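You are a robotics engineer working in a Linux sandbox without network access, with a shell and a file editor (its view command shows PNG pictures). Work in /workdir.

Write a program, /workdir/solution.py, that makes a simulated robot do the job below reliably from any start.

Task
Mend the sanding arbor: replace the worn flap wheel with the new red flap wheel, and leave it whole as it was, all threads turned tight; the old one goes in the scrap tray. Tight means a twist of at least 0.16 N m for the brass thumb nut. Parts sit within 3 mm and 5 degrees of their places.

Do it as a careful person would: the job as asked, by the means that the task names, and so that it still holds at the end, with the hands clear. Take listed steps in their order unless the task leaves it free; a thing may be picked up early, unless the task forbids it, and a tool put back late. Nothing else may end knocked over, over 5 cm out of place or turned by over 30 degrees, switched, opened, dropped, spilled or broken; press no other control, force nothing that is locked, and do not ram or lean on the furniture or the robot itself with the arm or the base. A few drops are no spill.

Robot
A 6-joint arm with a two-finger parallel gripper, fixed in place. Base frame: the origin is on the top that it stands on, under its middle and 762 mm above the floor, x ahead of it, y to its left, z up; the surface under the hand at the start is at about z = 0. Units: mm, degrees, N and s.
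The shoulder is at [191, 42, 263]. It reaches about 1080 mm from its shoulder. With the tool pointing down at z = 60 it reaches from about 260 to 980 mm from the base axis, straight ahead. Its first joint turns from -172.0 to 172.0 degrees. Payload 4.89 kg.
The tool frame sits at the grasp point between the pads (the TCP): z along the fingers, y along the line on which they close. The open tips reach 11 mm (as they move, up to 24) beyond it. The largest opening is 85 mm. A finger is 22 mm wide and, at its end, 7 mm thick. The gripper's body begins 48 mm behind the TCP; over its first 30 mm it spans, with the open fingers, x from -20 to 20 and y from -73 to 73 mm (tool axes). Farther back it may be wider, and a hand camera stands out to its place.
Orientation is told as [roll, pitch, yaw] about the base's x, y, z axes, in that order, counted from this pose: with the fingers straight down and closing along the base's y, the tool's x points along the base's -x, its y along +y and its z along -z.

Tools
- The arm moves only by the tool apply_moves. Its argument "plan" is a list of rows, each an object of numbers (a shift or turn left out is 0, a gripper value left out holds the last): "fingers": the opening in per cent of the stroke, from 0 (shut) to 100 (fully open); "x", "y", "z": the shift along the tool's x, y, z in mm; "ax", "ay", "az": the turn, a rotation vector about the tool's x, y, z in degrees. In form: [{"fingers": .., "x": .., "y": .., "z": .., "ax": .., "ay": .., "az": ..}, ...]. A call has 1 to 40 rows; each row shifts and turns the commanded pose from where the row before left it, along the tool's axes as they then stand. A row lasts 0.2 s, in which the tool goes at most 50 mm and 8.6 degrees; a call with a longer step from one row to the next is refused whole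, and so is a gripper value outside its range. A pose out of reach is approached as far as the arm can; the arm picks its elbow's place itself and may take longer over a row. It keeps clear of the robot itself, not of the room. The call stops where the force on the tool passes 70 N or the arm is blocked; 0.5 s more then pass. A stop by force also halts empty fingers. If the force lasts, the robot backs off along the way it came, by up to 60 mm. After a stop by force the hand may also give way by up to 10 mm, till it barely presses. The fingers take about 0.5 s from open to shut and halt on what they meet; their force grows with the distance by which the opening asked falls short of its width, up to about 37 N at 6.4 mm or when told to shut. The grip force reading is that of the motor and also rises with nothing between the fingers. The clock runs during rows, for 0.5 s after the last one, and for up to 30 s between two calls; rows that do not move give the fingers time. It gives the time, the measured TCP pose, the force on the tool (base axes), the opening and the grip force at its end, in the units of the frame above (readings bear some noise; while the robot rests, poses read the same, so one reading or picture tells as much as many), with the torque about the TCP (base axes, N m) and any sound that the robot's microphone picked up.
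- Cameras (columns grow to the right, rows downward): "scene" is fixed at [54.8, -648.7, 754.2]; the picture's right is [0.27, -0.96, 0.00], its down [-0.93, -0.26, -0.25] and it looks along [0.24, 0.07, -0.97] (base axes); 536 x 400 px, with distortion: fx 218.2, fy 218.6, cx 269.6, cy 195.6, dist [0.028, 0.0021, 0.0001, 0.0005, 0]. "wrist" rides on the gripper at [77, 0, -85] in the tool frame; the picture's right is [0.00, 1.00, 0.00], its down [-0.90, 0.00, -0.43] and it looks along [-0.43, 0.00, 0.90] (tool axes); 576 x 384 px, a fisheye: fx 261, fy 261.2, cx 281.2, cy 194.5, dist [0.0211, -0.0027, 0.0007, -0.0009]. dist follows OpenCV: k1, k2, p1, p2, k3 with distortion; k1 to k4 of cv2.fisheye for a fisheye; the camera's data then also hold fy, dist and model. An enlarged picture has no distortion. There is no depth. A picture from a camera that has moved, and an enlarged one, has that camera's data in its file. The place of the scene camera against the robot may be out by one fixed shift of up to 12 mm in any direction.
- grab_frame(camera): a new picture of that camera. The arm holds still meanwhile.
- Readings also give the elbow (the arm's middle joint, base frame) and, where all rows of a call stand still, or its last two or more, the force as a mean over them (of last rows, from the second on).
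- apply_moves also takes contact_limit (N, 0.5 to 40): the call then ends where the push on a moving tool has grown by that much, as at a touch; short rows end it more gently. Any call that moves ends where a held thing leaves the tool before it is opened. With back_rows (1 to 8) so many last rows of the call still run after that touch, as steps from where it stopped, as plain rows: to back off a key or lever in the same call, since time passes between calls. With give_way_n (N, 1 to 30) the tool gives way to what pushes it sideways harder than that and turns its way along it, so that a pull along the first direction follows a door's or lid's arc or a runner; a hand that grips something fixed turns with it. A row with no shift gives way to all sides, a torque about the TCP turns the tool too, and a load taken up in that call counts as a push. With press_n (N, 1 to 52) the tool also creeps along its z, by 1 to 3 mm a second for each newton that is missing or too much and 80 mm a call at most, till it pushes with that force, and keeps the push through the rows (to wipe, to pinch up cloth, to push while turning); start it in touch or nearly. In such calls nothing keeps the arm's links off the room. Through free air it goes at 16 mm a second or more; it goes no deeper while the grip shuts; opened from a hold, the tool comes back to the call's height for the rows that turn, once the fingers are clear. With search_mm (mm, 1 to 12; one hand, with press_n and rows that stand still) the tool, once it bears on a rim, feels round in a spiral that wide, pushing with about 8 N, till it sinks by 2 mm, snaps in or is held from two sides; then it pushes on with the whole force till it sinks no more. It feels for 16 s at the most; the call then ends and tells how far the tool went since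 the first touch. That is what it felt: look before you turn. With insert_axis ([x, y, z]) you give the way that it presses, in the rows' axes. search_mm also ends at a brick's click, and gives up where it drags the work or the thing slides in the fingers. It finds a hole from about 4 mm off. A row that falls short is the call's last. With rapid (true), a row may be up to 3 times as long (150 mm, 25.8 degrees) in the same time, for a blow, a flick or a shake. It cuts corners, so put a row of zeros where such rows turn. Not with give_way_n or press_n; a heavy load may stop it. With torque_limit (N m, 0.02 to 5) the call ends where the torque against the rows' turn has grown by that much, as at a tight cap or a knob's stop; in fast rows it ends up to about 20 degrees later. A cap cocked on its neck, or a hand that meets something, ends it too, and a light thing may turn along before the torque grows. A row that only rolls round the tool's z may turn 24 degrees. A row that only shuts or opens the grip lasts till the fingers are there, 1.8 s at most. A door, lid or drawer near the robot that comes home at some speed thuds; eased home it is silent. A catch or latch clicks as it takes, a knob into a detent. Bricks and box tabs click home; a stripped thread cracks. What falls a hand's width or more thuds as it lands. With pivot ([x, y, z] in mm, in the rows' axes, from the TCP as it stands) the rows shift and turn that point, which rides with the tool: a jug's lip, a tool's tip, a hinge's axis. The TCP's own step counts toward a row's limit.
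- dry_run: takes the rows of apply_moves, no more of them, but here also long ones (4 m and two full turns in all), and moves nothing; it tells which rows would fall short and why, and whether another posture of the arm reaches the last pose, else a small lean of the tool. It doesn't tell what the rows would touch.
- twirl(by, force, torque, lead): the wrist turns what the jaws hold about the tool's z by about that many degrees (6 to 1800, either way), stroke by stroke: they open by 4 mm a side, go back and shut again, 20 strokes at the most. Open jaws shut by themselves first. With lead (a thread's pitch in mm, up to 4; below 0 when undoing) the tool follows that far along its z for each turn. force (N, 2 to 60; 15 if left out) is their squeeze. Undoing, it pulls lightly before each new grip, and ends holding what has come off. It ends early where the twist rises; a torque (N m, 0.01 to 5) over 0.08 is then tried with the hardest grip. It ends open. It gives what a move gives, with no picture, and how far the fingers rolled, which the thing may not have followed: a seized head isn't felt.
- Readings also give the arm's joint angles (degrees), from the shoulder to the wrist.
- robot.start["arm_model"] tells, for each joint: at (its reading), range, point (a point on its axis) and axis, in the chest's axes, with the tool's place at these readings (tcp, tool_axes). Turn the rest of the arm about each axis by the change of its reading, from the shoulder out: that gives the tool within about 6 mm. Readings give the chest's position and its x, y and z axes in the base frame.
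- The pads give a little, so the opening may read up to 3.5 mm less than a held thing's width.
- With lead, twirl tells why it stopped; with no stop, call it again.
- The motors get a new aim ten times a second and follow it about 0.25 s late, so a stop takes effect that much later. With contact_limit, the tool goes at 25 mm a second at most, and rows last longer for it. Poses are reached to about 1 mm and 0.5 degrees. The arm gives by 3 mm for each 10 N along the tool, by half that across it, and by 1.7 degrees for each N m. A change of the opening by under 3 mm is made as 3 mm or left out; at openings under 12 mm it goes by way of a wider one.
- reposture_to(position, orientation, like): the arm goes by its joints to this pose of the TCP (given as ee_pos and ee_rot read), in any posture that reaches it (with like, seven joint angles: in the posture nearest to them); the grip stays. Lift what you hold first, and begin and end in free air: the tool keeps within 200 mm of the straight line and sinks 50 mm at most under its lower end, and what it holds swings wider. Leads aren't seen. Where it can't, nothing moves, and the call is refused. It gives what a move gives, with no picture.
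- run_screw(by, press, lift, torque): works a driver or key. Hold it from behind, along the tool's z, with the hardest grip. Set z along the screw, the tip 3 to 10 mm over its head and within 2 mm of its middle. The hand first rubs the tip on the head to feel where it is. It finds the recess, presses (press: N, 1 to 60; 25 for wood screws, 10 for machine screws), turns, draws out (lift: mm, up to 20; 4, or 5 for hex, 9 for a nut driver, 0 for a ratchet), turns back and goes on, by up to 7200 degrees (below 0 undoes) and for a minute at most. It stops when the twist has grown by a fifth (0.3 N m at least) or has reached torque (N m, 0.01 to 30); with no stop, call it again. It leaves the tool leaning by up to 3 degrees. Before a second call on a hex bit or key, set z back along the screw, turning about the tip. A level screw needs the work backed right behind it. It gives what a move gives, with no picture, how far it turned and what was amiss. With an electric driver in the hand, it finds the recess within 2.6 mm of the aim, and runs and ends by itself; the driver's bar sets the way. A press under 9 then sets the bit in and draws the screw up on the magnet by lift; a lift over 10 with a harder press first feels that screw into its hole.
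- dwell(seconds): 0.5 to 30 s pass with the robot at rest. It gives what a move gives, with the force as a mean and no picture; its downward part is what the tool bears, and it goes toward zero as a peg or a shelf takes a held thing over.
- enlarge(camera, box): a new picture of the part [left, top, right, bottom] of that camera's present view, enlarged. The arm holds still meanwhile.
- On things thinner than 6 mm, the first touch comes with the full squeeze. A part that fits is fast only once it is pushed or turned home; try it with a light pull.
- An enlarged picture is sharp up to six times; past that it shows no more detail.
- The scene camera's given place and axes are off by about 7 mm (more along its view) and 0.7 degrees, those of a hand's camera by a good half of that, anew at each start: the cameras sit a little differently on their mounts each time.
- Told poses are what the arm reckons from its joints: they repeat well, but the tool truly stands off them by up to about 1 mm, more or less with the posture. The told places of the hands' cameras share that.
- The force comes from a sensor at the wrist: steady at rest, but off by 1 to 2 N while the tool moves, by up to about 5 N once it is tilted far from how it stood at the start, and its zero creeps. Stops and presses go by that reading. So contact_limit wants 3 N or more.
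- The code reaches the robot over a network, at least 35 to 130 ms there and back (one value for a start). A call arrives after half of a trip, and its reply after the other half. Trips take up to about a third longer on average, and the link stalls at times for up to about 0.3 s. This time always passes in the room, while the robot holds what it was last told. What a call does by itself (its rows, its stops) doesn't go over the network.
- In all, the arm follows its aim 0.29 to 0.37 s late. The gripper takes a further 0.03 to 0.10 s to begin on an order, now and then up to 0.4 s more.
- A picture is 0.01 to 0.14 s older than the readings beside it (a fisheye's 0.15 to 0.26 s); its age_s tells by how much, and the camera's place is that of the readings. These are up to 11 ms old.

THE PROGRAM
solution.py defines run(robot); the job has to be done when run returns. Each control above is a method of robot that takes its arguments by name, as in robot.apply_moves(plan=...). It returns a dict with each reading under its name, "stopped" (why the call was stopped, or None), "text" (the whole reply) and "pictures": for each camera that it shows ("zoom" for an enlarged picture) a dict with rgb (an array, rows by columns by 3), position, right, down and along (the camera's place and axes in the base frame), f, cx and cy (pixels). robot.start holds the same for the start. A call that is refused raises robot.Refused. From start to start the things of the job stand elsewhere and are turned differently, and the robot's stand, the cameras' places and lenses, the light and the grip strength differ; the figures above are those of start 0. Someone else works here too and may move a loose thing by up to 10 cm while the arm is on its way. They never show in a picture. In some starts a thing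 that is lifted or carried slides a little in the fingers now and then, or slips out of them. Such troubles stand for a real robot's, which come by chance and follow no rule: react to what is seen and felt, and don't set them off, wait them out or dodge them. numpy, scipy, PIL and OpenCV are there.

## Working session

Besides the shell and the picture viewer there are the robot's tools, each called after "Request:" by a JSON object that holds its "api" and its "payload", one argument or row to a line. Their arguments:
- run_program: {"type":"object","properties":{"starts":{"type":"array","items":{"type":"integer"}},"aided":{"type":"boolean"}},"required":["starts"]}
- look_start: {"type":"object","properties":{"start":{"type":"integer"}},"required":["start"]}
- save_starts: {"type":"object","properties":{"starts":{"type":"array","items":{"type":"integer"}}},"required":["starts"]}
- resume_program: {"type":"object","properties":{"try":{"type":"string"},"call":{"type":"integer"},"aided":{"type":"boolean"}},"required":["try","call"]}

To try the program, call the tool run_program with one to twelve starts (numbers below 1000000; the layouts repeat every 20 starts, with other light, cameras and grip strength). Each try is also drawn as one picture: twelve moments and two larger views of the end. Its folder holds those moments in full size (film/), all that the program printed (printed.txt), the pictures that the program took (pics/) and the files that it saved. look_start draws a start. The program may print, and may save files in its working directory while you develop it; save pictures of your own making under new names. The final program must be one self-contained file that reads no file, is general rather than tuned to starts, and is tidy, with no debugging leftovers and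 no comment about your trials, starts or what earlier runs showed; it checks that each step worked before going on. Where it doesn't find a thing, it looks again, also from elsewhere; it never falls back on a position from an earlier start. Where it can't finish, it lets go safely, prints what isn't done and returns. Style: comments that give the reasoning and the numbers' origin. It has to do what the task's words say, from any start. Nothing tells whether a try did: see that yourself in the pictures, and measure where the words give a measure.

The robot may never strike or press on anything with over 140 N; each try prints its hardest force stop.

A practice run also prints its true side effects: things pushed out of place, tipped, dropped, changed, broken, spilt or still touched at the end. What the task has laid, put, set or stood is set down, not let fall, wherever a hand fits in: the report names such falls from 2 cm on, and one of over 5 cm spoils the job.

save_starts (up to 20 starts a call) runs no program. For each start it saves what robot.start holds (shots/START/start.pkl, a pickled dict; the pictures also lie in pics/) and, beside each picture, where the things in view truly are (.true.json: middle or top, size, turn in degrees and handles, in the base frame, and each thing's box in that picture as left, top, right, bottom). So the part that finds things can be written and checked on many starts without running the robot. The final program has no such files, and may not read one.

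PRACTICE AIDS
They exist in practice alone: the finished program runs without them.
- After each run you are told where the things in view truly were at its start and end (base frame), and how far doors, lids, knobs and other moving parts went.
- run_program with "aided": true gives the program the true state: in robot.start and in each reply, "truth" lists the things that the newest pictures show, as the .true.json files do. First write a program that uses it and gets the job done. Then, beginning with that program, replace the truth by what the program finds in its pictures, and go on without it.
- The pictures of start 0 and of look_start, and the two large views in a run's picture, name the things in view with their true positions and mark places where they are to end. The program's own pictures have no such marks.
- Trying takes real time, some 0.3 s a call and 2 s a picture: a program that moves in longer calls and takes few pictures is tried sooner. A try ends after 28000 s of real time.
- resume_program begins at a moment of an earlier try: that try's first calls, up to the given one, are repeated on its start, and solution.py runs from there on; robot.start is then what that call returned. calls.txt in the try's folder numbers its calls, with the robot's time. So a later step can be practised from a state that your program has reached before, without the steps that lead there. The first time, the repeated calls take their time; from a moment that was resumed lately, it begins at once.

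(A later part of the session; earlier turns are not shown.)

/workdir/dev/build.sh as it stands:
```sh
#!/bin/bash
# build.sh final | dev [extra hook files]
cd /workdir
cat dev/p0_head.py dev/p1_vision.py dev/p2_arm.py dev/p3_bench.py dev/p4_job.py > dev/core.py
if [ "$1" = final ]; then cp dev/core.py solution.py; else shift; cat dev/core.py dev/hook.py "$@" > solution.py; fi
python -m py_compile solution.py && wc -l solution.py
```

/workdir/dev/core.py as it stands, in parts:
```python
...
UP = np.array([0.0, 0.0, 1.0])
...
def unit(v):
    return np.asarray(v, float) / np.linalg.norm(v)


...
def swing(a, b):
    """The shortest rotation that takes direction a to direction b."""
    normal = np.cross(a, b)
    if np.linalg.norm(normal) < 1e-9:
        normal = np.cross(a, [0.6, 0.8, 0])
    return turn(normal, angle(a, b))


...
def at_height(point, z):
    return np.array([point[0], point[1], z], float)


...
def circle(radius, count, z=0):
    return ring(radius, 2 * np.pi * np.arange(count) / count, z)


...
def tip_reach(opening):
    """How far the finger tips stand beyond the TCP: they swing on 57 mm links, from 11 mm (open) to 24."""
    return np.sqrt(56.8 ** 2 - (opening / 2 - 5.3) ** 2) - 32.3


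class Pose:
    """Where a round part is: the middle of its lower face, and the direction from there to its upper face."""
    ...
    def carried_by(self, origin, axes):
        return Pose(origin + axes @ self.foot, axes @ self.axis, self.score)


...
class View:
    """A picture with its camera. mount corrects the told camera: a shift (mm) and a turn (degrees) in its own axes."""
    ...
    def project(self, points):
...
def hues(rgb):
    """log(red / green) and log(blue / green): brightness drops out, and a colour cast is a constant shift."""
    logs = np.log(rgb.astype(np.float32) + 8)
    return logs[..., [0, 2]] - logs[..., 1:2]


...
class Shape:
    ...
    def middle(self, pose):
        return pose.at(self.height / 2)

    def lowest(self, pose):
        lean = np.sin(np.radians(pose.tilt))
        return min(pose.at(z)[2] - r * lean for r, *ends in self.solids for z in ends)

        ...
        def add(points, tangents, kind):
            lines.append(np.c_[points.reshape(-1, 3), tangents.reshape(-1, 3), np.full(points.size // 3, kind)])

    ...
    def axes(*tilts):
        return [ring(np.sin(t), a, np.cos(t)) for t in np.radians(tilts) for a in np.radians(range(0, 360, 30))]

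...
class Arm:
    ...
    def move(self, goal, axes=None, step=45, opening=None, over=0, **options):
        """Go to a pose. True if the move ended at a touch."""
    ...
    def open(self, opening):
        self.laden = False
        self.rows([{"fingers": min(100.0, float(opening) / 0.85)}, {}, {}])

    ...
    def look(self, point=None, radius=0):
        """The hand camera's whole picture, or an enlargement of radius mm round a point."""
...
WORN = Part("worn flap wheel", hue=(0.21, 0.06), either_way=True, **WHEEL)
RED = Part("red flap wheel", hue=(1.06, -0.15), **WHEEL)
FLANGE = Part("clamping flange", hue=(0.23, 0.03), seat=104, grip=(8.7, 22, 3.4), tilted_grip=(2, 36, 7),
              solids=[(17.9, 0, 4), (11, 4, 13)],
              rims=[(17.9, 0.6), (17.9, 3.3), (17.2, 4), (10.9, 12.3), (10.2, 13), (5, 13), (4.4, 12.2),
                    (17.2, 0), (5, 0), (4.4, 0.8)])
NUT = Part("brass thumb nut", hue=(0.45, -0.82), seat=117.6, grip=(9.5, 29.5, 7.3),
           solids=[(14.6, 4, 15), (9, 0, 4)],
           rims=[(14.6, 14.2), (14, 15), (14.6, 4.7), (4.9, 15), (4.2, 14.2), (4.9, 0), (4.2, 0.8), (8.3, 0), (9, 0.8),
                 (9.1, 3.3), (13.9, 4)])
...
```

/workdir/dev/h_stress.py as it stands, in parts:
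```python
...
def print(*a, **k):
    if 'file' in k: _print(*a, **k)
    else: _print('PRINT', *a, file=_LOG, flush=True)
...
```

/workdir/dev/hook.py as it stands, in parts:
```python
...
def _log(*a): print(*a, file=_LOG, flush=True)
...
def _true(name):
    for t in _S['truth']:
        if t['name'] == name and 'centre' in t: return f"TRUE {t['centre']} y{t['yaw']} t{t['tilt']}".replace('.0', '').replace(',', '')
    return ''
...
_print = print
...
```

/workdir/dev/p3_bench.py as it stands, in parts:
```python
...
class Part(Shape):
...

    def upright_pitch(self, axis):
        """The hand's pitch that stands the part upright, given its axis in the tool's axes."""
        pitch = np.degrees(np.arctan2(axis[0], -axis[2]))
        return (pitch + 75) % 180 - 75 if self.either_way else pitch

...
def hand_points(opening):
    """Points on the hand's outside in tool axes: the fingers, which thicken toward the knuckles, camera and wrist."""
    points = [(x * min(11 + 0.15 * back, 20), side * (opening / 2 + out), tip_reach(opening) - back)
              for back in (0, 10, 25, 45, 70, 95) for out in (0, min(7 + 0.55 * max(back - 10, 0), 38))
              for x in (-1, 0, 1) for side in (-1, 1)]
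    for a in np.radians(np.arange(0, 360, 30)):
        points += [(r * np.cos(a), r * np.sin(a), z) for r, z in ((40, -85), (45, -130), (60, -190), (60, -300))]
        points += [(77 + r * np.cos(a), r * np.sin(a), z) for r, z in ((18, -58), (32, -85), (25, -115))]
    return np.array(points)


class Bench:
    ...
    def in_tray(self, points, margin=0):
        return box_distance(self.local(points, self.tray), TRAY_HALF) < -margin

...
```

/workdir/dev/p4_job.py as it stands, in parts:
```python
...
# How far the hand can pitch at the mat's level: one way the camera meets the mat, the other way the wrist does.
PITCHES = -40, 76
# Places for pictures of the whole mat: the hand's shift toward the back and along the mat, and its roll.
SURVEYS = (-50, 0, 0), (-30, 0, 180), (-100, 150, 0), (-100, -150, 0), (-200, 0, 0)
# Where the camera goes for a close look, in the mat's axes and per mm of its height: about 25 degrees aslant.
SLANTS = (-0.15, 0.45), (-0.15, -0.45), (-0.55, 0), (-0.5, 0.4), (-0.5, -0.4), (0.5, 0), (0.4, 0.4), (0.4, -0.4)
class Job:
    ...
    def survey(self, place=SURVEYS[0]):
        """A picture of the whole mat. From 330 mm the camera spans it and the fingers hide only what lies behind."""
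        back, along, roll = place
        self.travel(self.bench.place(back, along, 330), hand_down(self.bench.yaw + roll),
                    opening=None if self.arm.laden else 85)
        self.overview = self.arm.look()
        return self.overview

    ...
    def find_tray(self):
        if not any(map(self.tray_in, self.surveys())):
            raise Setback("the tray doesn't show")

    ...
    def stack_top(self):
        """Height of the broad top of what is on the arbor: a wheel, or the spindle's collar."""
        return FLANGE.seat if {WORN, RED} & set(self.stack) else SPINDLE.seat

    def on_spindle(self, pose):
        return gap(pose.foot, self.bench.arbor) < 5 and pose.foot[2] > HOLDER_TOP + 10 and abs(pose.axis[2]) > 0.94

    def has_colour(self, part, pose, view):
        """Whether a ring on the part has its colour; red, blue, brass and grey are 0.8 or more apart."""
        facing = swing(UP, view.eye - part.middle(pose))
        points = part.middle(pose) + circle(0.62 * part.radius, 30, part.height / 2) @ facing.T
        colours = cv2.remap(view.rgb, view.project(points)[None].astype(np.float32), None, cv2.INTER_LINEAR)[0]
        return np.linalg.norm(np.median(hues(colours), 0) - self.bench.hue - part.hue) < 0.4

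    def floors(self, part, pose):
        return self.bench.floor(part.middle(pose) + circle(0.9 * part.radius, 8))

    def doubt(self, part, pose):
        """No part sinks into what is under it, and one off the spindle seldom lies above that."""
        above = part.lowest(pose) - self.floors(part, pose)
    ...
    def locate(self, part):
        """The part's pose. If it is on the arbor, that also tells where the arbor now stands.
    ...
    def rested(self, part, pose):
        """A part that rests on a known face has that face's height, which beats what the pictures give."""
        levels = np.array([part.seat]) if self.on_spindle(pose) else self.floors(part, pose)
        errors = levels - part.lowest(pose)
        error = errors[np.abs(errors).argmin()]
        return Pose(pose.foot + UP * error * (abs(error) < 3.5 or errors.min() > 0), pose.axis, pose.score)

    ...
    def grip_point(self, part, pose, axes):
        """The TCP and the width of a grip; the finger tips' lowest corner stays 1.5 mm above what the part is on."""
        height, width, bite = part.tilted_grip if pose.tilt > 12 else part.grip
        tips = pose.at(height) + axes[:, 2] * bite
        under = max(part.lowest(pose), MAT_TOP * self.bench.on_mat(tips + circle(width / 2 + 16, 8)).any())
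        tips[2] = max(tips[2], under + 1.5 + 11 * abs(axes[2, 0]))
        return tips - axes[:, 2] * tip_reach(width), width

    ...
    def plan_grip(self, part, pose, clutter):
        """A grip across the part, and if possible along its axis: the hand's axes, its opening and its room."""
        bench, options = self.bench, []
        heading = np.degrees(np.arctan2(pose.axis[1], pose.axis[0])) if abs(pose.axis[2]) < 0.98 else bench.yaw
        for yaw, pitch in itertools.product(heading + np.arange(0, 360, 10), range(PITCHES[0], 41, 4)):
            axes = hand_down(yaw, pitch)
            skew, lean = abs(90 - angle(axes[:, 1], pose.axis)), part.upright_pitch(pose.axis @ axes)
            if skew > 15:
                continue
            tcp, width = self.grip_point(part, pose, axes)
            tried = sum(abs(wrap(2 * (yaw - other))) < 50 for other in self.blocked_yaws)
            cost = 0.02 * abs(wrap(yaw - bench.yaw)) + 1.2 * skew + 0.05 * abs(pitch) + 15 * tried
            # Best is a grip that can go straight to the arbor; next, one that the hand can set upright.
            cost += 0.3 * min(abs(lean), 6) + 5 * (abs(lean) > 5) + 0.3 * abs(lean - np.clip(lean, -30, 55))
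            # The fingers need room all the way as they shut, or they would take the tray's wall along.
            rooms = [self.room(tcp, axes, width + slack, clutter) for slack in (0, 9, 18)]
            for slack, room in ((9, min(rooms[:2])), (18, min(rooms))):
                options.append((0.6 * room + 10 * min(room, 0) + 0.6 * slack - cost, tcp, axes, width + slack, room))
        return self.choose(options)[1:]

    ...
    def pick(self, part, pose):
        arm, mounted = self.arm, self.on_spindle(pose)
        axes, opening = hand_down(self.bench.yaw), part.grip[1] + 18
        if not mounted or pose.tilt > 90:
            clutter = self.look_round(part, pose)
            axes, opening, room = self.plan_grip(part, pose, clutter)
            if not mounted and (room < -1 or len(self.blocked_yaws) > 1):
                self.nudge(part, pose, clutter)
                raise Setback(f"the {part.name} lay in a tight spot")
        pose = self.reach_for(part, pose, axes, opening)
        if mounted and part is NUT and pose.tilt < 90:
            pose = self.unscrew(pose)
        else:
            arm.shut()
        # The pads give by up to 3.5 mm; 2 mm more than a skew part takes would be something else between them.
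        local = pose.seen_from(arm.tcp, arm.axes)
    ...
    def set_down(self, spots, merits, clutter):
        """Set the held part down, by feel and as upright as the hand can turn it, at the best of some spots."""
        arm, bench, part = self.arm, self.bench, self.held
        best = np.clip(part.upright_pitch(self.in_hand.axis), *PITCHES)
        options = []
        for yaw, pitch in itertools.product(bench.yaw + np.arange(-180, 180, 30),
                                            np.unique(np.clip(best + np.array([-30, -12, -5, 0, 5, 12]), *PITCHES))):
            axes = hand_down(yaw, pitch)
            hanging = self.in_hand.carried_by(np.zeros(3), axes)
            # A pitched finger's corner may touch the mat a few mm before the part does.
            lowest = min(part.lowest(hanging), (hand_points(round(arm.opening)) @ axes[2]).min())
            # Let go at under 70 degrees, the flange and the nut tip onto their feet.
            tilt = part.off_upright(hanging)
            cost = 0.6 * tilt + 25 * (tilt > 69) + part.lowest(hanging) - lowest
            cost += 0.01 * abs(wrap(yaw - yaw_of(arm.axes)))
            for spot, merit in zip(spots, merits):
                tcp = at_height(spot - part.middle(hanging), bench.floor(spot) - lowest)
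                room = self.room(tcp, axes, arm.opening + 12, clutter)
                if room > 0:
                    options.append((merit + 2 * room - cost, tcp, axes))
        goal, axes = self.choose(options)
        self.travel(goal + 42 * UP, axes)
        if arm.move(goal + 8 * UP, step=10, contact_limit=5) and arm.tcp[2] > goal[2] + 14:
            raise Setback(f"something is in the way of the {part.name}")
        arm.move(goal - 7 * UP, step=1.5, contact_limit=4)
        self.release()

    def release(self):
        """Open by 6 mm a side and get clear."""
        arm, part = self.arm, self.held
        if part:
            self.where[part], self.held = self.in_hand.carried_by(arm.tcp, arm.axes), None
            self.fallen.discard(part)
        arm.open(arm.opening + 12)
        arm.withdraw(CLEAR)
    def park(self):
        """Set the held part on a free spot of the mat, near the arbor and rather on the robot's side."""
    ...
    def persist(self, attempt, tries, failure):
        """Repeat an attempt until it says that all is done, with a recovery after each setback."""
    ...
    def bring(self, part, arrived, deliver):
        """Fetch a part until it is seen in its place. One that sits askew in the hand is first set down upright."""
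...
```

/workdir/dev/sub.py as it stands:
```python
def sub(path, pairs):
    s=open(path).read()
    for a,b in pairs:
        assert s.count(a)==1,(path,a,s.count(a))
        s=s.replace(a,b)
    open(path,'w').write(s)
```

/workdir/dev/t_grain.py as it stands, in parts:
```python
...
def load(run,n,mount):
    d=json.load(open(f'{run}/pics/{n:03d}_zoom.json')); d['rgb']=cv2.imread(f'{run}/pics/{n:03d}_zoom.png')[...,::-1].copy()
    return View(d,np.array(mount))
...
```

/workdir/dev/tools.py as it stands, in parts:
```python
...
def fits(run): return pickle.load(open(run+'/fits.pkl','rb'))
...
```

```bash
cd /workdir && sed -n 29,200p runs/028_start118/log.txt | grep -v "close_look" | cut -c1-170 | head -40; grep -n "set_down" runs/028_start102/log.txt | tail -24 | grep "limit=4" | cut -c1-120;  grep -n "set_down" runs/028_start109/log.txt | tail -27 | grep "limit=4" | cut -c1-120
```

```text
55 251.4 apply _toss<deliver [322.0 751.3 149.9] [0.0 0.1 128.7] F [-0.2 -0.4 -0.3] Mz 0.01 w 29.9     
TOSS rim brass thumb nut
56 254.0 apply _toss<deliver [322.0 751.3 149.9] [0.0 0.1 128.7] F [-0.5 -0.5 0.4] Mz 0.01 w 0.0     
PRINT the part slipped out of the fingers; looking again
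57 255.5 apply open<release [322.1 751.3 149.9] [0.0 0.1 128.7] F [-0.5 -0.6 0.5] Mz 0.02 w 12.0     
58 256.7 apply withdraw<release [322.1 751.2 174.8] [0.0 0.1 128.7] F [-0.8 -0.9 0.0] Mz 0.01 w 12.0     
    FIT inspect<locate brass thumb nut [61, 64] mid [324.5 756.3 31.7] axis [53.9 -19.4] t90.0 score 0.09 TRUE [416 688 31] y150 t90 2.6s
66 265.4 apply survey<surveys [264.8 620.7 329.5] [0.2 -0.2 135.0] F [-0.8 -1.1 0.0] Mz -0.02 w 85.1     
    FIT inspect<locate brass thumb nut [70, 73] mid [417.3 688.0 31.4] axis [28.5 49.7] t90.0 score 0.33 TRUE [416 688 31] y150 t90 2.7s
75 285.9 apply survey<surveys [249.2 634.0 330.1] [0.3 -0.3 -45.1] F [-0.3 -1.0 0.1] Mz -0.01 w 85.1     
78 291.9 apply survey<surveys [193.9 478.9 328.9] [-0.2 -0.2 135.1] F [-0.1 -0.4 -0.1] Mz 0.01 w 85.1     
81 294.7 apply survey<surveys [407.0 690.8 328.7] [0.2 -0.2 135.0] F [-0.5 -0.9 0.5] Mz -0.01 w 85.1     
84 297.5 apply survey<surveys [370.1 514.3 331.1] [0.2 0.3 135.0] F [-0.5 -1.3 -0.5] Mz 0.0 w 85.1     
    FIT inspect<locate brass thumb nut [88, 91] mid [-189.0 402.6 15.1] axis [46.3 33.7] t90.0 score 0.09 TRUE [416 688 31] y150 t90 2.9s
    FIT inspect<locate brass thumb nut [94, 97] mid [343.9 727.3 22.7] axis [-38.2 -42.7] t90.0 score 0.00 TRUE [416 688 31] y150 t90 2.8s
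    FIT inspect<locate brass thumb nut [100, 103] mid [326.9 770.5 32.0] axis [-28.4 49.8] t90.0 score 0.07 TRUE [416 688 31] y150 t90 2.5s
    FIT inspect<locate brass thumb nut [106, 109] mid [321.5 783.2 18.4] axis [-0.0 0.0] t0.0 score 0.08 TRUE [416 688 31] y150 t90 2.7s
    FIT inspect<locate brass thumb nut [112, 115] mid [297.5 751.5 27.5] axis [-3.8 -57.2] t90.0 score 0.01 TRUE [416 688 31] y150 t90 3.0s
    FIT inspect<locate brass thumb nut [118, 121] mid [320.6 731.9 48.8] axis [-0.0 0.0] t0.0 score 0.04 TRUE [416 688 31] y150 t90 2.9s
    FIT inspect<locate brass thumb nut [124, 127] mid [368.9 708.2 57.3] axis [38.1 42.8] t90.0 score 0.05 TRUE [416 688 31] y150 t90 2.9s
    FIT inspect<locate brass thumb nut [130, 133] mid [448.6 714.9 58.8] axis [-0.0 0.0] t0.0 score 0.03 TRUE [416 688 31] y150 t90 2.8s
    FIT inspect<locate brass thumb nut [136, 139] mid [411.2 833.8 41.2] axis [0.0 0.0] t0.0 score 0.08 TRUE [416 688 31] y150 t90 2.8s
    FIT inspect<locate brass thumb nut [142, 145] mid [412.7 834.2 37.5] axis [-0.0 -0.0] t0.0 score 0.08 TRUE [416 688 31] y150 t90 2.6s
    FIT inspect<locate brass thumb nut [148, 151] mid [342.2 832.4 54.2] axis [0.0 -0.0] t0.0 score 0.00 TRUE [416 688 31] y150 t90 2.7s
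    FIT inspect<locate brass thumb nut [154, 157] mid [242.4 871.5 44.8] axis [-40.4 40.6] t90.0 score 0.03 TRUE [416 688 31] y150 t90 2.2s
    FIT inspect<locate brass thumb nut [160, 163] mid [194.4 831.8 58.6] axis [-0.0 0.0] t0.0 score 0.11 TRUE [416 688 31] y150 t90 2.3s
    FIT inspect<locate brass thumb nut [166, 169] mid [185.5 734.7 36.8] axis [-0.0 -0.0] t0.0 score -0.03 TRUE [416 688 31] y150 t90 2.2s
    FIT inspect<locate brass thumb nut [172, 175] mid [246.1 665.5 42.7] axis [3.9 57.2] t90.0 score 0.01 TRUE [416 688 31] y150 t90 2.5s
    FIT inspect<locate brass thumb nut [178, 181] mid [269.0 627.5 82.9] axis [-57.0 -5.4] t90.0 score 0.11 TRUE [416 688 31] y150 t90 2.3s
    FIT inspect<locate brass thumb nut [184, 187] mid [313.4 614.2 55.9] axis [-39.3 41.7] t90.0 score 0.03 TRUE [416 688 31] y150 t90 2.2s
    FIT inspect<locate brass thumb nut [190, 193] mid [417.2 687.9 31.7] axis [28.4 49.8] t90.0 score 0.20 TRUE [416 688 31] y150 t90 2.4s
    FIT inspect<locate brass thumb nut [196, 199] mid [417.2 687.9 31.5] axis [28.7 49.6] t90.0 score 0.31 TRUE [416 688 31] y150 t90 2.5s
    FIT inspect<locate brass thumb nut [202, 205] mid [324.3 756.7 31.1] axis [54.5 -17.8] t90.0 score 0.08 TRUE [416 688 31] y150 t90 2.3s
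207 499.4 apply survey<surveys [265.4 619.6 329.5] [0.2 -0.3 135.0] F [-0.6 -1.2 0.4] Mz 0.03 w 85.1     
    FIT inspect<locate brass thumb nut [211, 214] mid [417.2 688.0 31.7] axis [28.6 49.7] t90.0 score 0.32 TRUE [416 688 31] y150 t90 2.2s
216 519.5 apply survey<surveys [249.7 634.7 330.6] [-0.1 -0.2 -45.0] F [-0.8 -0.8 0.0] Mz -0.02 w 85.1     
219 525.5 apply survey<surveys [194.4 478.6 330.2] [0.0 -0.1 135.0] F [-0.5 -1.0 0.7] Mz 0.01 w 85.1     
222 528.2 apply survey<surveys [405.2 691.5 329.7] [0.0 -0.1 134.9] F [-0.1 -1.0 0.9] Mz 0.02 w 85.1     
225 531.0 apply survey<surveys [371.1 514.6 331.0] [-0.1 -0.1 134.9] F [-0.7 -1.4 0.5] Mz 0.02 w 85.1     
    FIT inspect<locate brass thumb nut [229, 232] mid [-182.4 408.5 16.4] axis [-32.4 -47.2] t90.0 score 0.09 TRUE [416 688 31] y150 t90 2.3s
348:499 884.9 apply set_down<park [350.9 -790.4 41.5] [-0.1 1.1 59.8] F [-0.1 -0.6 0.3] Mz 0.03 w 22.1 contact_limit=4  
394:562 961.6 apply set_down<park [273.4 -476.0 38.3] [0.2 -1.5 0.0] F [0.2 -0.4 0.3] Mz 0.04 w 29.4 contact_limit=4   s
458:648 1073.5 apply set_down<park [260.5 -586.4 41.4] [0.3 46.3 150.2] F [0.0 2.2 2.4] Mz -0.14 w 35.5 contact_limit=4 
480:678 1124.3 apply set_down<park [259.2 -585.8 44.3] [0.1 46.2 150.3] F [0.3 2.8 2.7] Mz -0.21 w 34.9 contact_limit=4 
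502:708 1174.8 apply set_down<park [260.0 -585.9 42.4] [-0.5 46.1 149.6] F [0.1 3.2 2.5] Mz -0.2 w 34.6 contact_limit=4 
525:739 1227.1 apply set_down<park [259.0 -586.1 42.5] [0.0 46.2 149.9] F [-0.2 3.0 2.7] Mz -0.21 w 35.5 contact_limit=4
549:771 1280.6 apply set_down<park [259.9 -585.8 43.0] [0.5 46.1 150.3] F [0.3 2.7 2.4] Mz -0.21 w 35.5 contact_limit=4 
571:801 1331.8 apply set_down<park [207.6 -610.6 31.4] [-0.4 76.2 179.7] F [-1.0 3.4 5.3] Mz -0.41 w 33.9 contact_limit=
442:641 1121.0 apply set_down<park [178.8 -534.4 32.6] [0.3 76.2 -150.3] F [0.2 1.3 -0.1] Mz 0.0 w 35.6 contact_limit=4 
501:723 1242.0 apply set_down<park [260.7 -506.5 38.8] [-0.3 12.5 59.3] F [-0.1 -0.7 1.2] Mz -0.05 w 30.0 contact_limit=
572:819 1373.5 apply set_down<park [372.8 -391.4 37.5] [0.0 63.9 179.0] F [0.3 1.5 1.8] Mz -0.09 w 35.6 contact_limit=4 
594:851 1422.8 apply set_down<park [372.9 -391.1 37.5] [-0.5 64.0 178.6] F [0.6 0.3 2.1] Mz 0.06 w 36.0 contact_limit=4 
616:883 1472.0 apply set_down<park [372.9 -390.7 37.3] [0.1 64.0 179.2] F [0.7 0.1 1.8] Mz 0.11 w 36.0 contact_limit=4  
638:914 1521.3 apply set_down<park [372.3 -390.7 37.9] [0.4 64.1 179.5] F [0.2 1.2 1.7] Mz -0.06 w 36.0 contact_limit=4 
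660:946 1570.7 apply set_down<park [372.7 -390.8 37.3] [0.2 64.1 179.6] F [-0.3 0.8 1.9] Mz 0.01 w 36.0 contact_limit=4 
684:980 1622.5 apply set_down<park [372.7 -390.4 36.8] [0.0 64.1 179.4] F [0.6 0.8 1.8] Mz -0.01 w 36.0 contact_limit=4 
707:1013 1673.0 apply set_down<park [371.5 -390.7 35.3] [-0.1 71.1 179.3] F [0.6 1.1 2.6] Mz -0.02 w 36.0 contact_limit=
```

```bash
cd /workdir && grep CYCLE runs/028_start112/log.txt | cut -c1-200; python - <<'E'
import cv2,numpy as np
a=[cv2.resize(cv2.imread(f),(480,480)) for f in ['runs/028_start112/v667.png','runs/028_start112/v682.png','runs/028_start112/v685.png','runs/028_start118/v070.png','runs/028_start118/v073.png','runs/028_start118/v196.png']]
cv2.imwrite('/tmp/a.png',np.vstack([np.hstack(a[:3]),np.hstack(a[3:])]))
E
```

```text
CYCLE brass thumb nut 117 s [95 -925 30] y-90 t0 [50 -530 27] y-90 t0 [95 -720 69] y-90 t0
CYCLE clamping flange 58 s [95 -925 30] y-90 t0 [50 -530 27] y-90 t0 [95 -720 69] y-90 t0
CYCLE clamping flange 48 s [95 -925 30] y-90 t0 [50 -530 27] y-90 t0 [95 -720 69] y-90 t0
CYCLE red flap wheel 94 s [95 -925 30] y-90 t0 [50 -530 27] y-90 t0 [95 -720 69] y-90 t0
CYCLE worn flap wheel 82 s [95 -925 30] y-90 t0 [50 -530 27] y-90 t0 [95 -720 69] y-90 t0
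CYCLE clamping flange 171 s [95 -925 30] y-90 t0 [50 -530 27] y-90 t0 [95 -720 69] y-90 t0
```

View /tmp/a.png

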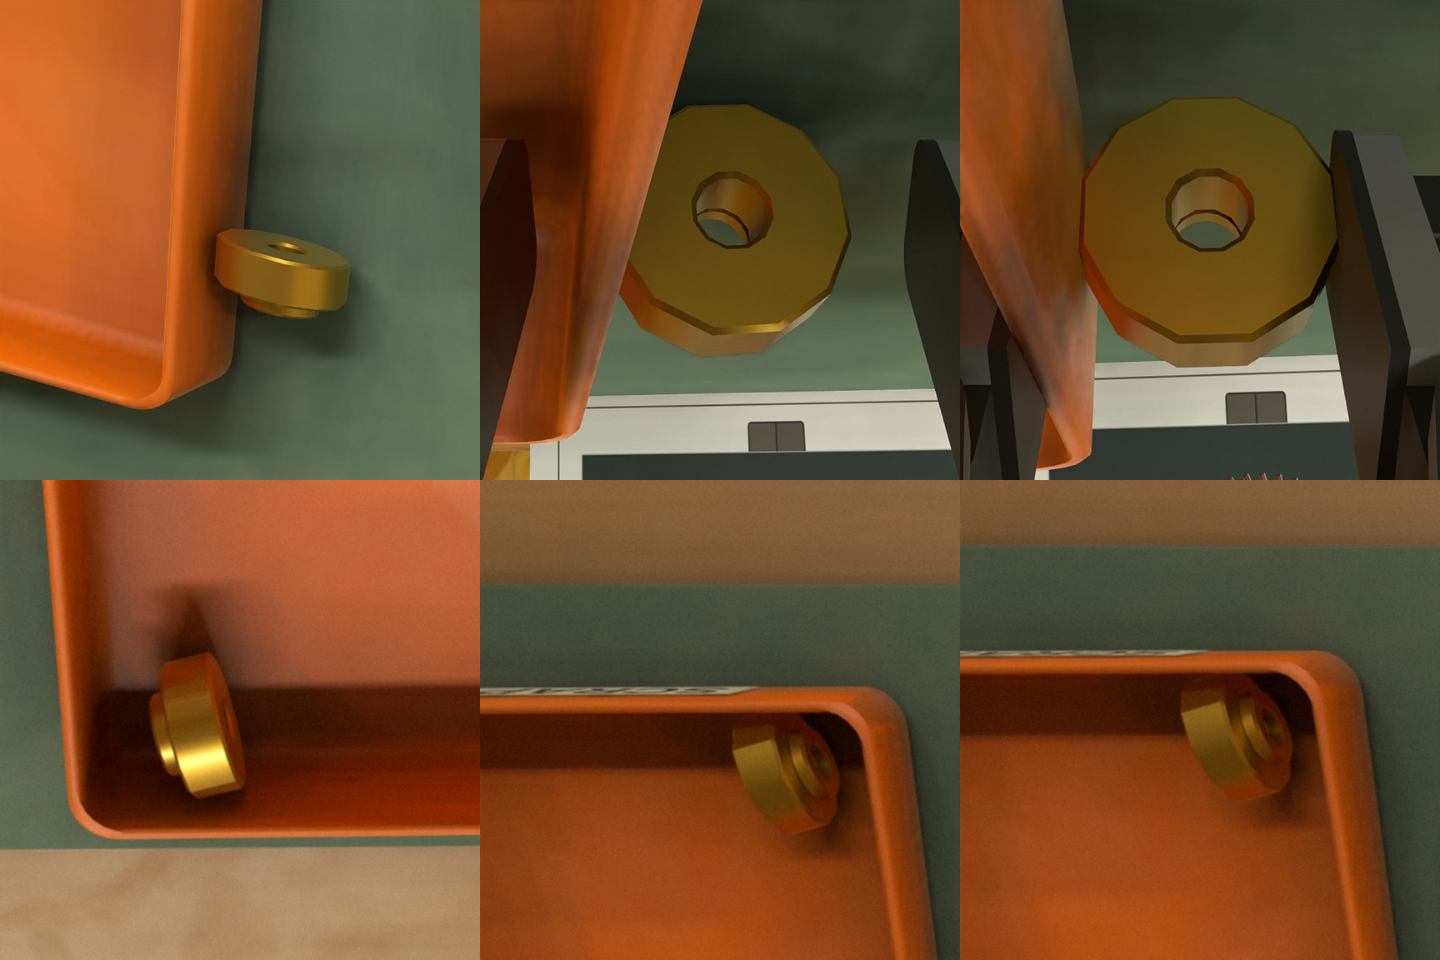

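```bash
cd /workdir && python - <<'E'
import json,glob
seen=set()
for f in sorted(glob.glob('shots/*/pics/*.true.json'))[:60]:
    d=json.load(open(f))
    d=d if isinstance(d,list) else d.get('things',d)
    for t in d:
        if 'tray' in t['name'] or 'holder' in t['name']:
            k=json.dumps({k:v for k,v in t.items() if k in('name','size','inner','opening')})
            if k not in seen: seen.add(k); print(f,t)
E
ls shots | head -30; ls shots/0 shots/0/*
```

```text
shots/0/pics/000_scene.true.json {'name': 'scrap tray', 'top': [145.0, -925.0, 16.0], 'size': [134.0, 134.0], 'yaw': -90.0}
shots/1/pics/000_scene.true.json {'name': 'arbor holder', 'centre': [195.0, -620.0, 69.0], 'size': [100.0, 80.0, 113.0], 'yaw': -90.0, 'tilt': 0, 'foot_top_z': [12.0, 125.0], 'box': [230, 268, 278, 311]}
shots/10/pics/000_scene.true.json {'name': 'scrap tray', 'centre': [145.0, -875.0, 30.0], 'size': [140.0, 140.0, 35.0], 'yaw': -90.0, 'tilt': 0, 'foot_top_z': [12.0, 47.0], 'box': [132, 264, 206, 350]}
0
1
10
100
101
102
103
104
105
106
107
108
109
11
110
111
112
113
114
115
116
117
118
12
13
14
15
16
17
18
shots/0/start.pkl

shots/0:
pics
start.pkl

shots/0/pics:
000_scene.json
000_scene.png
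000_scene.true.json
000_wrist.json
000_wrist.png
000_wrist.true.json
```

```bash
cd /workdir && cat dev/tools.py && cat > dev/t_col.py <<'E'
import sys,glob,pickle,cv2,numpy as np
sys.path.insert(0,'dev')
from core import *
import re
P={p.name:p for p in (NUT,FLANGE,WORN,RED)}
out={}
for d in sorted(glob.glob('runs/02[5-8]_start*')):
    try: R=pickle.load(open(d+'/fits.pkl','rb'))
    except Exception: continue
    # mat hue: median of green pixels in first nut views
    hs=[]
    for r in R[:6]:
        for v in r['views']:
            im=cv2.imread(d+'/v%03d.png'%v['n'])[...,::-1]; h=hues(im).reshape(-1,2)
            g=(h.sum(-1)<-0.24)&(h[:,0]<0.08)&(h[:,1]<-0.05); hs.append(h[g][::50])
    mat=np.median(np.vstack(hs),0)
    for r in R:
        if not r['who'].startswith('inspect') or r['fit'][2]<0.25: continue
        part=P[r['part']]; pose=Pose(*r['fit'])
        tr=[t for v in r['views'] for t in (v['truth'] or []) if t['name']==part.name and 'centre' in t]
        ok=bool(tr) and np.linalg.norm(np.array(tr[-1]['centre'])-part.middle(pose))<8
        best=None
        for v in r['views']:
            im=np.ascontiguousarray(cv2.imread(d+'/v%03d.png'%v['n'])[...,::-1])
            view=View(dict(v,rgb=im),v['mount'],v['hand'])
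            facing = swing(UP, view.eye - part.middle(pose))
            points = part.middle(pose) + circle(0.62 * part.radius, 30, part.height / 2) @ facing.T
            c = cv2.remap(view.rgb, view.project(points)[None].astype(np.float32), None, cv2.INTER_LINEAR)[0]
            e=np.median(hues(c),0)-mat-part.hue
            if best is None or np.linalg.norm(e)<np.linalg.norm(best): best=e
        out.setdefault((part.name,ok),[]).append((np.linalg.norm(best),best,d[5:],r['fit'][2]))
for k,v in sorted(out.items()):
    v.sort(key=lambda x:-x[0] if k[1] else x[0])
    print(k,len(v))
    for x in v[:6]: print('   %.2f'%x[0],np.round(x[1],2),x[2],'%.2f'%x[3])
E
python dev/t_col.py
```

```text
import sys,pickle,json,glob,time,os; sys.path.insert(0,'/workdir/dev')
os.system('cd /workdir && cat dev/p0_head.py dev/p1_vision.py dev/p2_arm.py dev/p3_bench.py dev/p4_job.py > dev/core.py')
from core import *
np.set_printoptions(precision=2,suppress=True,linewidth=200)
PARTS={p.name:p for p in (NUT,FLANGE,RED,WORN,SPINDLE)}
def view_of(run,d):
    f=f"{run}/v{d['n']:03d}.png"
    return View(dict(d,rgb=cv2.imread(f)[...,::-1].copy()),d['mount'],d['hand'])
def fits(run): return pickle.load(open(run+'/fits.pkl','rb'))
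def overlay(shape,view,pose,im=None,col=(0,255,255),crop=None,size=300,text=''):
    im=view.rgb.copy() if im is None else im
    px,_=drawn(view,pose,*shape.outline(pose,view)[:2])
    for u,v in px:
        if abs(u)<5000 and abs(v)<5000: cv2.circle(im,(int(u*16),int(v*16)),12,col,-1,cv2.LINE_AA,4)
    if crop:
        m=shape.middle(pose); k=int(crop*view.px_per_mm(m)); u=np.clip(view.project(m),0,im.shape[0]).astype(int)
        im=np.pad(im,((k,k),(k,k),(0,0)))[u[1]:u[1]+2*k,u[0]:u[0]+2*k]
    im=cv2.resize(im,(size,size),interpolation=cv2.INTER_AREA); cv2.putText(im,text,(3,14),0,.42,(255,255,0),1,cv2.LINE_AA)
    return im
def grid(ims,cols,name='/tmp/a.png'):
    ims=list(ims); ims+=[ims[0]*0]*(-len(ims)%cols)
    cv2.imwrite(name,np.vstack([np.hstack(ims[i:i+cols]) for i in range(0,len(ims),cols)])[...,::-1])
('brass thumb nut', np.False_) 6
   0.80 [-0.18  0.78] 028_start112 0.31
   0.80 [-0.18  0.78] 028_start112 0.31
   0.81 [-0.19  0.79] 028_start112 0.31
   0.82 [-0.18  0.8 ] 027_start105 0.28
   0.82 [-0.2  0.8] 028_start112 0.30
   0.83 [-0.2  0.8] 028_start112 0.29
('brass thumb nut', np.True_) 185
   0.44 [ 0.37 -0.24] 028_start118 0.33
   0.43 [ 0.31 -0.3 ] 028_start118 0.31
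   0.42 [ 0.33 -0.25] 028_start118 0.29
   0.42 [-0.23  0.35] 027_start118 0.38
   0.42 [ 0.15 -0.39] 027_start118 0.41
   0.41 [-0.22  0.35] 027_start118 0.40
('clamping flange', np.False_) 138
   0.01 [0.01 0.  ] 027_start101 0.34
   0.01 [0.   0.01] 027_start101 0.32
   0.03 [ 0.02 -0.02] 028_start104 0.35
   0.03 [ 0.02 -0.02] 028_start104 0.35
   0.03 [ 0.02 -0.01] 028_start104 0.35
   0.03 [ 0.02 -0.02] 028_start104 0.35
('clamping flange', np.True_) 208
   0.20 [-0.2 -0. ] 028_start102 0.48
   0.08 [ 0.08 -0.  ] 028_start109 0.74
   0.08 [ 0.05 -0.06] 028_start102 0.63
   0.08 [ 0.04 -0.06] 028_start102 0.61
   0.07 [ 0.05 -0.06] 027_start105 0.64
   0.07 [ 0.04 -0.06] 028_start102 0.61
('red flap wheel', np.False_) 9
   0.86 [-0.84  0.19] 027_start114 0.43
   0.87 [-0.85  0.19] 027_start104 0.54
   0.87 [-0.85  0.19] 027_start104 0.54
   0.88 [-0.85  0.21] 027_start104 0.39
   0.88 [-0.85  0.21] 027_start118 0.39
   0.88 [-0.86  0.21] 027_start104 0.39
('red flap wheel', np.True_) 49
   0.14 [ 0.14 -0.01] 028_start109 0.54
   0.13 [ 0.11 -0.07] 028_start101 0.52
   0.13 [ 0.12 -0.03] 027_start102 0.49
   0.12 [0.11 0.03] 028_start102 0.41
   0.12 [ 0.11 -0.04] 027_start118 0.43
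   0.11 [ 0.11 -0.01] 027_start114 0.55
('worn flap wheel', np.False_) 4
   0.80 [-0.51  0.61] 028_start104 0.54
   0.82 [-0.53  0.63] 027_start114 0.57
   0.85 [ 0.83 -0.19] 028_start104 0.55
   0.86 [ 0.84 -0.19] 027_start101 0.51
('worn flap wheel', np.True_) 71
   0.04 [-0.01 -0.04] 027_start102 0.35
   0.04 [-0.03 -0.03] 027_start102 0.36
   0.04 [-0.02 -0.03] 027_start114 0.42
   0.04 [-0.03  0.02] 027_start102 0.31
   0.04 [-0.02 -0.03] 027_start102 0.36
   0.04 [-0.04 -0.  ] 027_start102 0.35
```

```bash
cd /workdir && cat dev/sub.py && python - <<'E'
import sys; sys.path.insert(0,'dev')
from sub import sub
sub('dev/p4_job.py',[
('''        """Whether a ring on the part has its colour; red, blue, brass and grey are 0.8 or more apart."""''',
 '''        """Whether a ring on the part has its colour. The parts' hues are 0.8 or more apart; mirrored orange adds 0.4."""'''),
("- self.bench.hue - part.hue) < 0.4\n","- self.bench.hue - part.hue) < 0.6\n"),
('''    def floors(self, part, pose):
        return self.bench.floor''','''    def floors(self, part, pose):
        """Heights of what is under the part."""
        if self.on_spindle(pose):
            return np.array([part.seat if part is NUT else min(part.seat, self.stack_top())])
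        return self.bench.floor'''),
('''        levels = np.array([part.seat]) if self.on_spindle(pose) else self.floors(part, pose)
        errors = levels - part.lowest(pose)
''','''        errors = self.floors(part, pose) - part.lowest(pose)
'''),
('''        if not mounted or pose.tilt > 90:
            clutter''','''        if not mounted or pose.tilt > 90:
            # The tray is light: a part that fell beside it may have shifted it.
            if part in self.fallen and self.bench.in_tray(pose.foot, -60):
                self.find_tray()
            clutter'''),
('''        arm.move(goal - 7 * UP, step=1.5, contact_limit=4)
        self.release()
''','''        arm.move(goal - 7 * UP, step=1.5, contact_limit=4)
        if part is FLANGE and self.in_hand.carried_by(arm.tcp, axes).tilt > TIPPING:
            self.roll_over()
        self.release()

    def roll_over(self):
        """Draw the hand back with the part's rim pressed on the mat: it turns in the pads, past its tipping point."""
        arm = self.arm
        arm.move(arm.tcp - _DZ * UP - _DX * unit(at_height(arm.axes[:, 2], 0)), step=1.5, **_OPT)
'''),
('''            # Let go at under 70 degrees, the flange and the nut tip onto their feet.
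''',''),
("25 * (tilt > 69)","25 * (tilt > TIPPING)"),
('''PITCHES = -40, 76
''','''PITCHES = -40, 76
# Let go at a smaller tilt than this, the flange and the nut tip onto their feet.
TIPPING = 69
'''),
])
sub('dev/p3_bench.py',[
('''    for a in np.radians(np.arange(0, 360, 30)):
        points += [(r''','''    # Nothing but the part may stand between the finger tips, either.
    points += [(0, y, tip_reach(opening)) for y in np.arange(-opening / 2, opening / 2, 6)]
    for a in np.radians(np.arange(0, 360, 30)):
        points += [(r'''),
])
E
cat > dev/h_roll.py <<'E'

# ---- dev: invert the flange, then right it with a capped pitch
import random as _rnd
def print(*a, **k):
    if 'file' in k: _print(*a, **k)
    else: _print('PRINT', *a, file=_LOG, flush=True)
_DZ, _DX, _OPT = 4, 14, dict(contact_limit=20)
_ro = Job.roll_over
def _roll(s):
    if _S.get('noroll'): return
    s.arm.look(); _log('  BEFORE', _true(FLANGE.name)); _ro(s); s.arm.look(); _log('  AFTER', _true(FLANGE.name))
Job.roll_over = _roll
def _steps(s):
    def cycle():
        global PITCHES, _DZ, _DX, _OPT
        r = _rnd.Random(int(s.bench.arbor[0] * 1000 + s.bench.arbor[1] * 100))
        for k in range(8):
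            def invert():
                global PITCHES
                pose = s.locate(FLANGE)
                if pose.tilt > 170: return True
                PITCHES = (36, 76); s.pick(FLANGE, pose)
                PITCHES = (-40, -39); _S['noroll'] = True
                s.survey(); s.park(); _S['noroll'] = False
            s.persist(invert, 6, 'no invert')
            cap = r.choice([36, 46, 46, 58]); PITCHES = (-40, cap)
            _DZ, _DX, _OPT = r.choice([(4, 14, dict(contact_limit=20)), (6, 14, dict(contact_limit=20)), (5, 20, dict(contact_limit=20)), (3, 20, dict(contact_limit=20))])
            def right():
                s.pick(FLANGE, s.locate(FLANGE)); s.survey(); s.park(); return True
            s.persist(right, 4, 'no right')
            s.locate(FLANGE)
            _log('CYCLE', cap, _DZ, _DX, _true(FLANGE.name))
    return [('bench', s.find_bench), ('arbor', s.find_arbor), ('n', lambda: s.bring(NUT, s.aside, s.park)), ('f', lambda: s.bring(FLANGE, s.aside, s.park)), ('cycle', cycle)]
Job.steps = _steps
E
dev/build.sh dev dev/h_roll.py
```

```text
def sub(path, pairs):
    s=open(path).read()
    for a,b in pairs:
        assert s.count(a)==1,(path,a,s.count(a))
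        s=s.replace(a,b)
    open(path,'w').write(s)
1617 solution.py
```

Request:
{"api": "run_program", "payload": {
  "starts": [114,102,109,118],
  "aided": true
}}

```text
start 114: the program ran to its end; ended at 456 s after 221 calls; force stops 0; side effects: none; picture: runs/029_start114/film.png
truly, at the start (base frame, mm): red flap wheel middle [210.0, -504.0, 27.0], turned -29.0 degrees; clamping flange middle [95.0, -670.0, 111.0], turned -90.0 degrees; brass thumb nut middle [95.0, -670.0, 125.0], turned -90.0 degrees; worn flap wheel middle [95.0, -670.0, 89.0], turned -90.0 degrees; scrap tray top [95.0, -875.0, 16.0], turned -90.0 degrees; blue flap wheel middle [50.0, -480.0, 27.0], turned -90.0 degrees; arbor holder middle [95.0, -670.0, 69.0], turned -90.0 degrees; flap wheel board middle [150.0, -670.0, 15.0], turned -90.0 degrees
truly, at the end (base frame, mm): red flap wheel middle [210.0, -504.0, 27.0], turned -29.0 degrees; clamping flange middle [181.0, -605.0, 19.0], turned -113.0 degrees; brass thumb nut middle [117.0, -501.0, 20.0], turned -169.0 degrees; worn flap wheel middle [95.0, -670.0, 89.0], turned -90.0 degrees; scrap tray top [95.0, -875.0, 16.0], turned -90.0 degrees; arbor holder middle [95.0, -670.0, 69.0], turned -90.0 degrees; flap wheel board middle [150.0, -670.0, 15.0], turned -90.0 degrees; blue flap wheel middle [50.0, -480.0, 27.0], turned -90.0 degrees; flap wheel leaflet middle [395.0, -768.0, 143.0], turned -90.0 degrees; scrap tray middle [95.0, -875.0, 30.0], turned -90.0 degrees; extraction switch middle [375.0, -352.0, 46.0], turned to 0.0 degrees (shut 0.0, open 90.0); drill power switch middle [375.0, -268.0, 46.0], turned to 0.0 degrees (shut 0.0, open 90.0)
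truly, parts that move: extraction switch turns from 0 (shut) to 90 (open) degrees: 0 at the start, 0 to 0 on the way, 0 at the end; drill power switch turns from 0 (shut) to 90 (open) degrees: 0 at the start, 0 to 0 on the way, 0 at the end

start 102: the program ran to its end; ended at 484 s after 231 calls; force stops 0; side effects: none; picture: runs/029_start102/film.png
truly, at the start (base frame, mm): red flap wheel middle [356.0, -620.0, 27.0], turned 122.0 degrees; clamping flange middle [245.0, -720.0, 111.0], turned -90.0 degrees; brass thumb nut middle [245.0, -720.0, 125.0], turned -90.0 degrees; worn flap wheel middle [245.0, -720.0, 89.0], turned -90.0 degrees; scrap tray top [245.0, -925.0, 16.0], turned -90.0 degrees; blue flap wheel middle [200.0, -530.0, 27.0], turned -90.0 degrees; arbor holder middle [245.0, -720.0, 69.0], turned -90.0 degrees; flap wheel board middle [300.0, -720.0, 15.0], turned -90.0 degrees
truly, at the end (base frame, mm): red flap wheel middle [356.0, -620.0, 27.0], turned 122.0 degrees; clamping flange middle [337.0, -781.0, 19.0], turned -9.0 degrees; brass thumb nut middle [261.0, -610.0, 20.0], turned -147.0 degrees; worn flap wheel middle [245.0, -720.0, 89.0], turned -90.0 degrees; scrap tray top [245.0, -925.0, 16.0], turned -90.0 degrees; arbor holder middle [245.0, -720.0, 69.0], turned -90.0 degrees; flap wheel board middle [300.0, -720.0, 15.0], turned -90.0 degrees; flap wheel leaflet middle [544.0, -676.0, 143.0], turned -89.0 degrees; scrap tray middle [245.0, -925.0, 30.0], turned -90.0 degrees; blue flap wheel middle [200.0, -530.0, 27.0], turned -90.0 degrees; extraction switch middle [525.0, -402.0, 46.0], turned to 0.0 degrees (shut 0.0, open 90.0)
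truly, parts that move: extraction switch turns from 0 (shut) to 90 (open) degrees: 0 at the start, 0 to 0 on the way, 0 at the end; drill power switch turns from 0 (shut) to 90 (open) degrees: 0 at the start, 0 to 0 on the way, 0 at the end

start 109: the program ran to its end; ended at 522 s after 262 calls; force stops 0; side effects: none; picture: runs/029_start109/film.png
truly, at the start (base frame, mm): red flap wheel middle [320.0, -504.0, 27.0], turned 106.0 degrees; clamping flange middle [245.0, -620.0, 111.0], turned -90.0 degrees; brass thumb nut middle [245.0, -620.0, 125.0], turned -90.0 degrees; worn flap wheel middle [245.0, -620.0, 89.0], turned -90.0 degrees; scrap tray top [245.0, -825.0, 16.0], turned -90.0 degrees
truly, at the end (base frame, mm): red flap wheel middle [320.0, -504.0, 27.0], turned 106.0 degrees; clamping flange middle [250.0, -516.0, 19.0], turned -128.0 degrees; brass thumb nut middle [347.0, -586.0, 20.0], turned -117.0 degrees; worn flap wheel middle [245.0, -620.0, 89.0], turned -92.0 degrees; scrap tray top [245.0, -825.0, 16.0], turned -90.0 degrees; blue flap wheel middle [200.0, -430.0, 27.0], turned -90.0 degrees; arbor holder middle [245.0, -620.0, 69.0], turned -90.0 degrees; flap wheel board middle [300.0, -620.0, 15.0], turned -90.0 degrees; flap wheel leaflet middle [544.0, -595.0, 143.0], turned -90.0 degrees; scrap tray middle [245.0, -825.0, 30.0], turned -90.0 degrees; extraction switch middle [525.0, -302.0, 46.0], turned to 0.0 degrees (shut 0.0, open 90.0); drill bit middle [400.0, -169.0, 65.0], turned -90.0 degrees; drill bit middle [400.0, -117.0, 65.0], turned -90.0 degrees
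truly, parts that move: drill power switch turns from 0 (shut) to 90 (open) degrees: 0 at the start, 0 to 0 on the way, 0 at the end; extraction switch turns from 0 (shut) to 90 (open) degrees: 0 at the start, 0 to 0 on the way, 0 at the end

start 118: the program ran to its end; ended at 457 s after 218 calls; force stops 0; side effects: none; picture: runs/029_start118/film.png
truly, at the start (base frame, mm): red flap wheel middle [84.0, 552.0, 27.0], turned -122.0 degrees; clamping flange middle [265.0, 612.0, 111.0], turned 45.0 degrees; brass thumb nut middle [265.0, 612.0, 125.0], turned 45.0 degrees; worn flap wheel middle [265.0, 612.0, 89.0], turned 45.0 degrees; scrap tray top [410.0, 757.0, 16.0], turned 45.0 degrees
truly, at the end (base frame, mm): red flap wheel middle [84.0, 552.0, 27.0], turned -122.0 degrees; clamping flange middle [208.0, 636.0, 19.0], turned 40.0 degrees; brass thumb nut middle [179.0, 543.0, 20.0], turned -15.0 degrees; worn flap wheel middle [265.0, 611.0, 89.0], turned 44.0 degrees; scrap tray top [410.0, 757.0, 16.0], turned 45.0 degrees; arbor holder middle [265.0, 611.0, 69.0], turned 45.0 degrees; flap wheel board middle [226.0, 651.0, 15.0], turned 45.0 degrees; flap wheel leaflet middle [57.0, 820.0, 143.0], turned 45.0 degrees; blue flap wheel middle [163.0, 445.0, 27.0], turned 45.0 degrees; scrap tray middle [410.0, 757.0, 30.0], turned 45.0 degrees; extraction switch middle [-157.0, 585.0, 46.0], turned to 0.0 degrees (shut 0.0, open 90.0); drill power switch middle [-217.0, 525.0, 46.0], turned to 0.0 degrees (shut 0.0, open 90.0); drill bit middle [-163.0, 402.0, 65.0], turned 45.0 degrees
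truly, parts that move: extraction switch turns from 0 (shut) to 90 (open) degrees: 0 at the start, 0 to 0 on the way, 0 at the end; drill power switch turns from 0 (shut) to 90 (open) degrees: 0 at the start, 0 to 0 on the way, 0 at the end
```

```bash
cd /workdir && grep -E "CYCLE|PRINT|GRIP|limit=4|BEFORE|AFTER|inspect<locate clamp" runs/029_start114/log.txt | cut -c1-170 | head -40; grep -c CYCLE runs/029*/log.txt
```

```text
58 250.5 apply set_down<park [136.0 -564.9 38.3] [-0.2 0.2 -59.6] F [0.4 0.6 0.8] Mz 0.01 w 28.8 contact_limit=4   stopped in row 8: the force on the tool changed by as m
    FIT inspect<locate clamping flange [69, 72] mid [94.7 -670.3 111.1] axis [0.0 0.0] t0.0 score 0.60 TRUE [95 -670 111] y-90 t0 0.4s
89 286.5 apply set_down<park [197.5 -610.0 42.0] [-0.3 0.0 0.1] F [0.6 0.4 0.7] Mz 0.01 w 22.0 contact_limit=4   stopped in row 8: the force on the tool changed by as muc
    FIT inspect<locate clamping flange [94, 97] mid [196.8 -610.5 18.5] axis [-0.0 -0.0] t0.0 score 0.64 TRUE [197 -610 19] y-90 t0 0.4s
    FIT inspect<locate clamping flange [100, 103] mid [196.7 -610.4 18.8] axis [-0.0 0.0] t0.0 score 0.64 TRUE [197 -610 19] y-90 t0 0.4s
PRINT the fingers closed to 0.0 mm, not on the clamping flange alone; looking again
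    FIT inspect<locate clamping flange [122, 125] mid [181.5 -598.1 18.8] axis [0.0 -0.0] t0.0 score 0.67 TRUE [182 -598 19] y-79 t0 0.4s
PRINT the fingers closed to 0.0 mm, not on the clamping flange alone; looking again
    FIT inspect<locate clamping flange [145, 148] mid [172.6 -577.6 18.7] axis [-0.0 0.0] t0.0 score 0.66 TRUE [173 -577 19] y-80 t0 0.4s
PRINT the clamping flange lay in a tight spot; looking again
    FIT inspect<locate clamping flange [163, 166] mid [190.4 -585.1 18.8] axis [0.0 0.0] t0.0 score 0.64 TRUE [191 -585 19] y-80 t0 0.4s
PRINT the fingers closed to 0.0 mm, not on the clamping flange alone; looking again
    FIT inspect<locate clamping flange [185, 188] mid [180.9 -572.2 19.0] axis [0.0 -0.0] t0.0 score 0.66 TRUE [181 -572 19] y-83 t0 0.4s
PRINT the fingers closed to 0.0 mm, not on the clamping flange alone; looking again
    FIT inspect<locate clamping flange [206, 209] mid [167.4 -592.3 18.8] axis [-0.0 0.0] t0.0 score 0.66 TRUE [167 -592 19] y-114 t0 0.4s
PRINT the clamping flange lay in a tight spot; looking again
PRINT Stopped: no invert. Not done: cycle.
runs/029_start102/log.txt:0
runs/029_start109/log.txt:0
runs/029_start114/log.txt:0
runs/029_start118/log.txt:0
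```

```bash
cd /workdir && python - <<'E'
import sys; sys.path.insert(0,'dev')
from sub import sub
sub('dev/p4_job.py',[
('''            if skew > 15:
                continue
''','''            # On the way to a standing flange's hub, a slanting finger's corner would catch its disc.
            if skew > 15 or (part.grip_at(pose) == FLANGE.grip and abs(lean) > 5):
                continue
'''),
("part.tilted_grip if pose.tilt > 12 else part.grip\n","part.grip_at(pose)\n"),
])
sub('dev/p3_bench.py',[
('''    def upright_pitch(self''','''    def grip_at(self, pose):
        return self.tilted_grip if pose.tilt > 12 else self.grip

    def upright_pitch(self'''),
])
sub('dev/h_roll.py',[
("PITCHES = (36, 76); s.pick(FLANGE, pose)","PITCHES = (36, 76); FLANGE.grip_at = lambda pose: (2, 36, 9)\n                try: s.pick(FLANGE, pose)\n                finally: del FLANGE.grip_at"),
("PITCHES = (-40, -39); _S['noroll'] = True","PITCHES = (-52, -51); _S['noroll'] = True"),
])
E
sed -i 's/PITCHES = (-52, -51)/PITCHES = (-44, -43)/; s/PITCHES = (36, 76)/PITCHES = (40, 76)/' dev/h_roll.py; dev/build.sh dev dev/h_roll.py
```

```text
1623 solution.py
```

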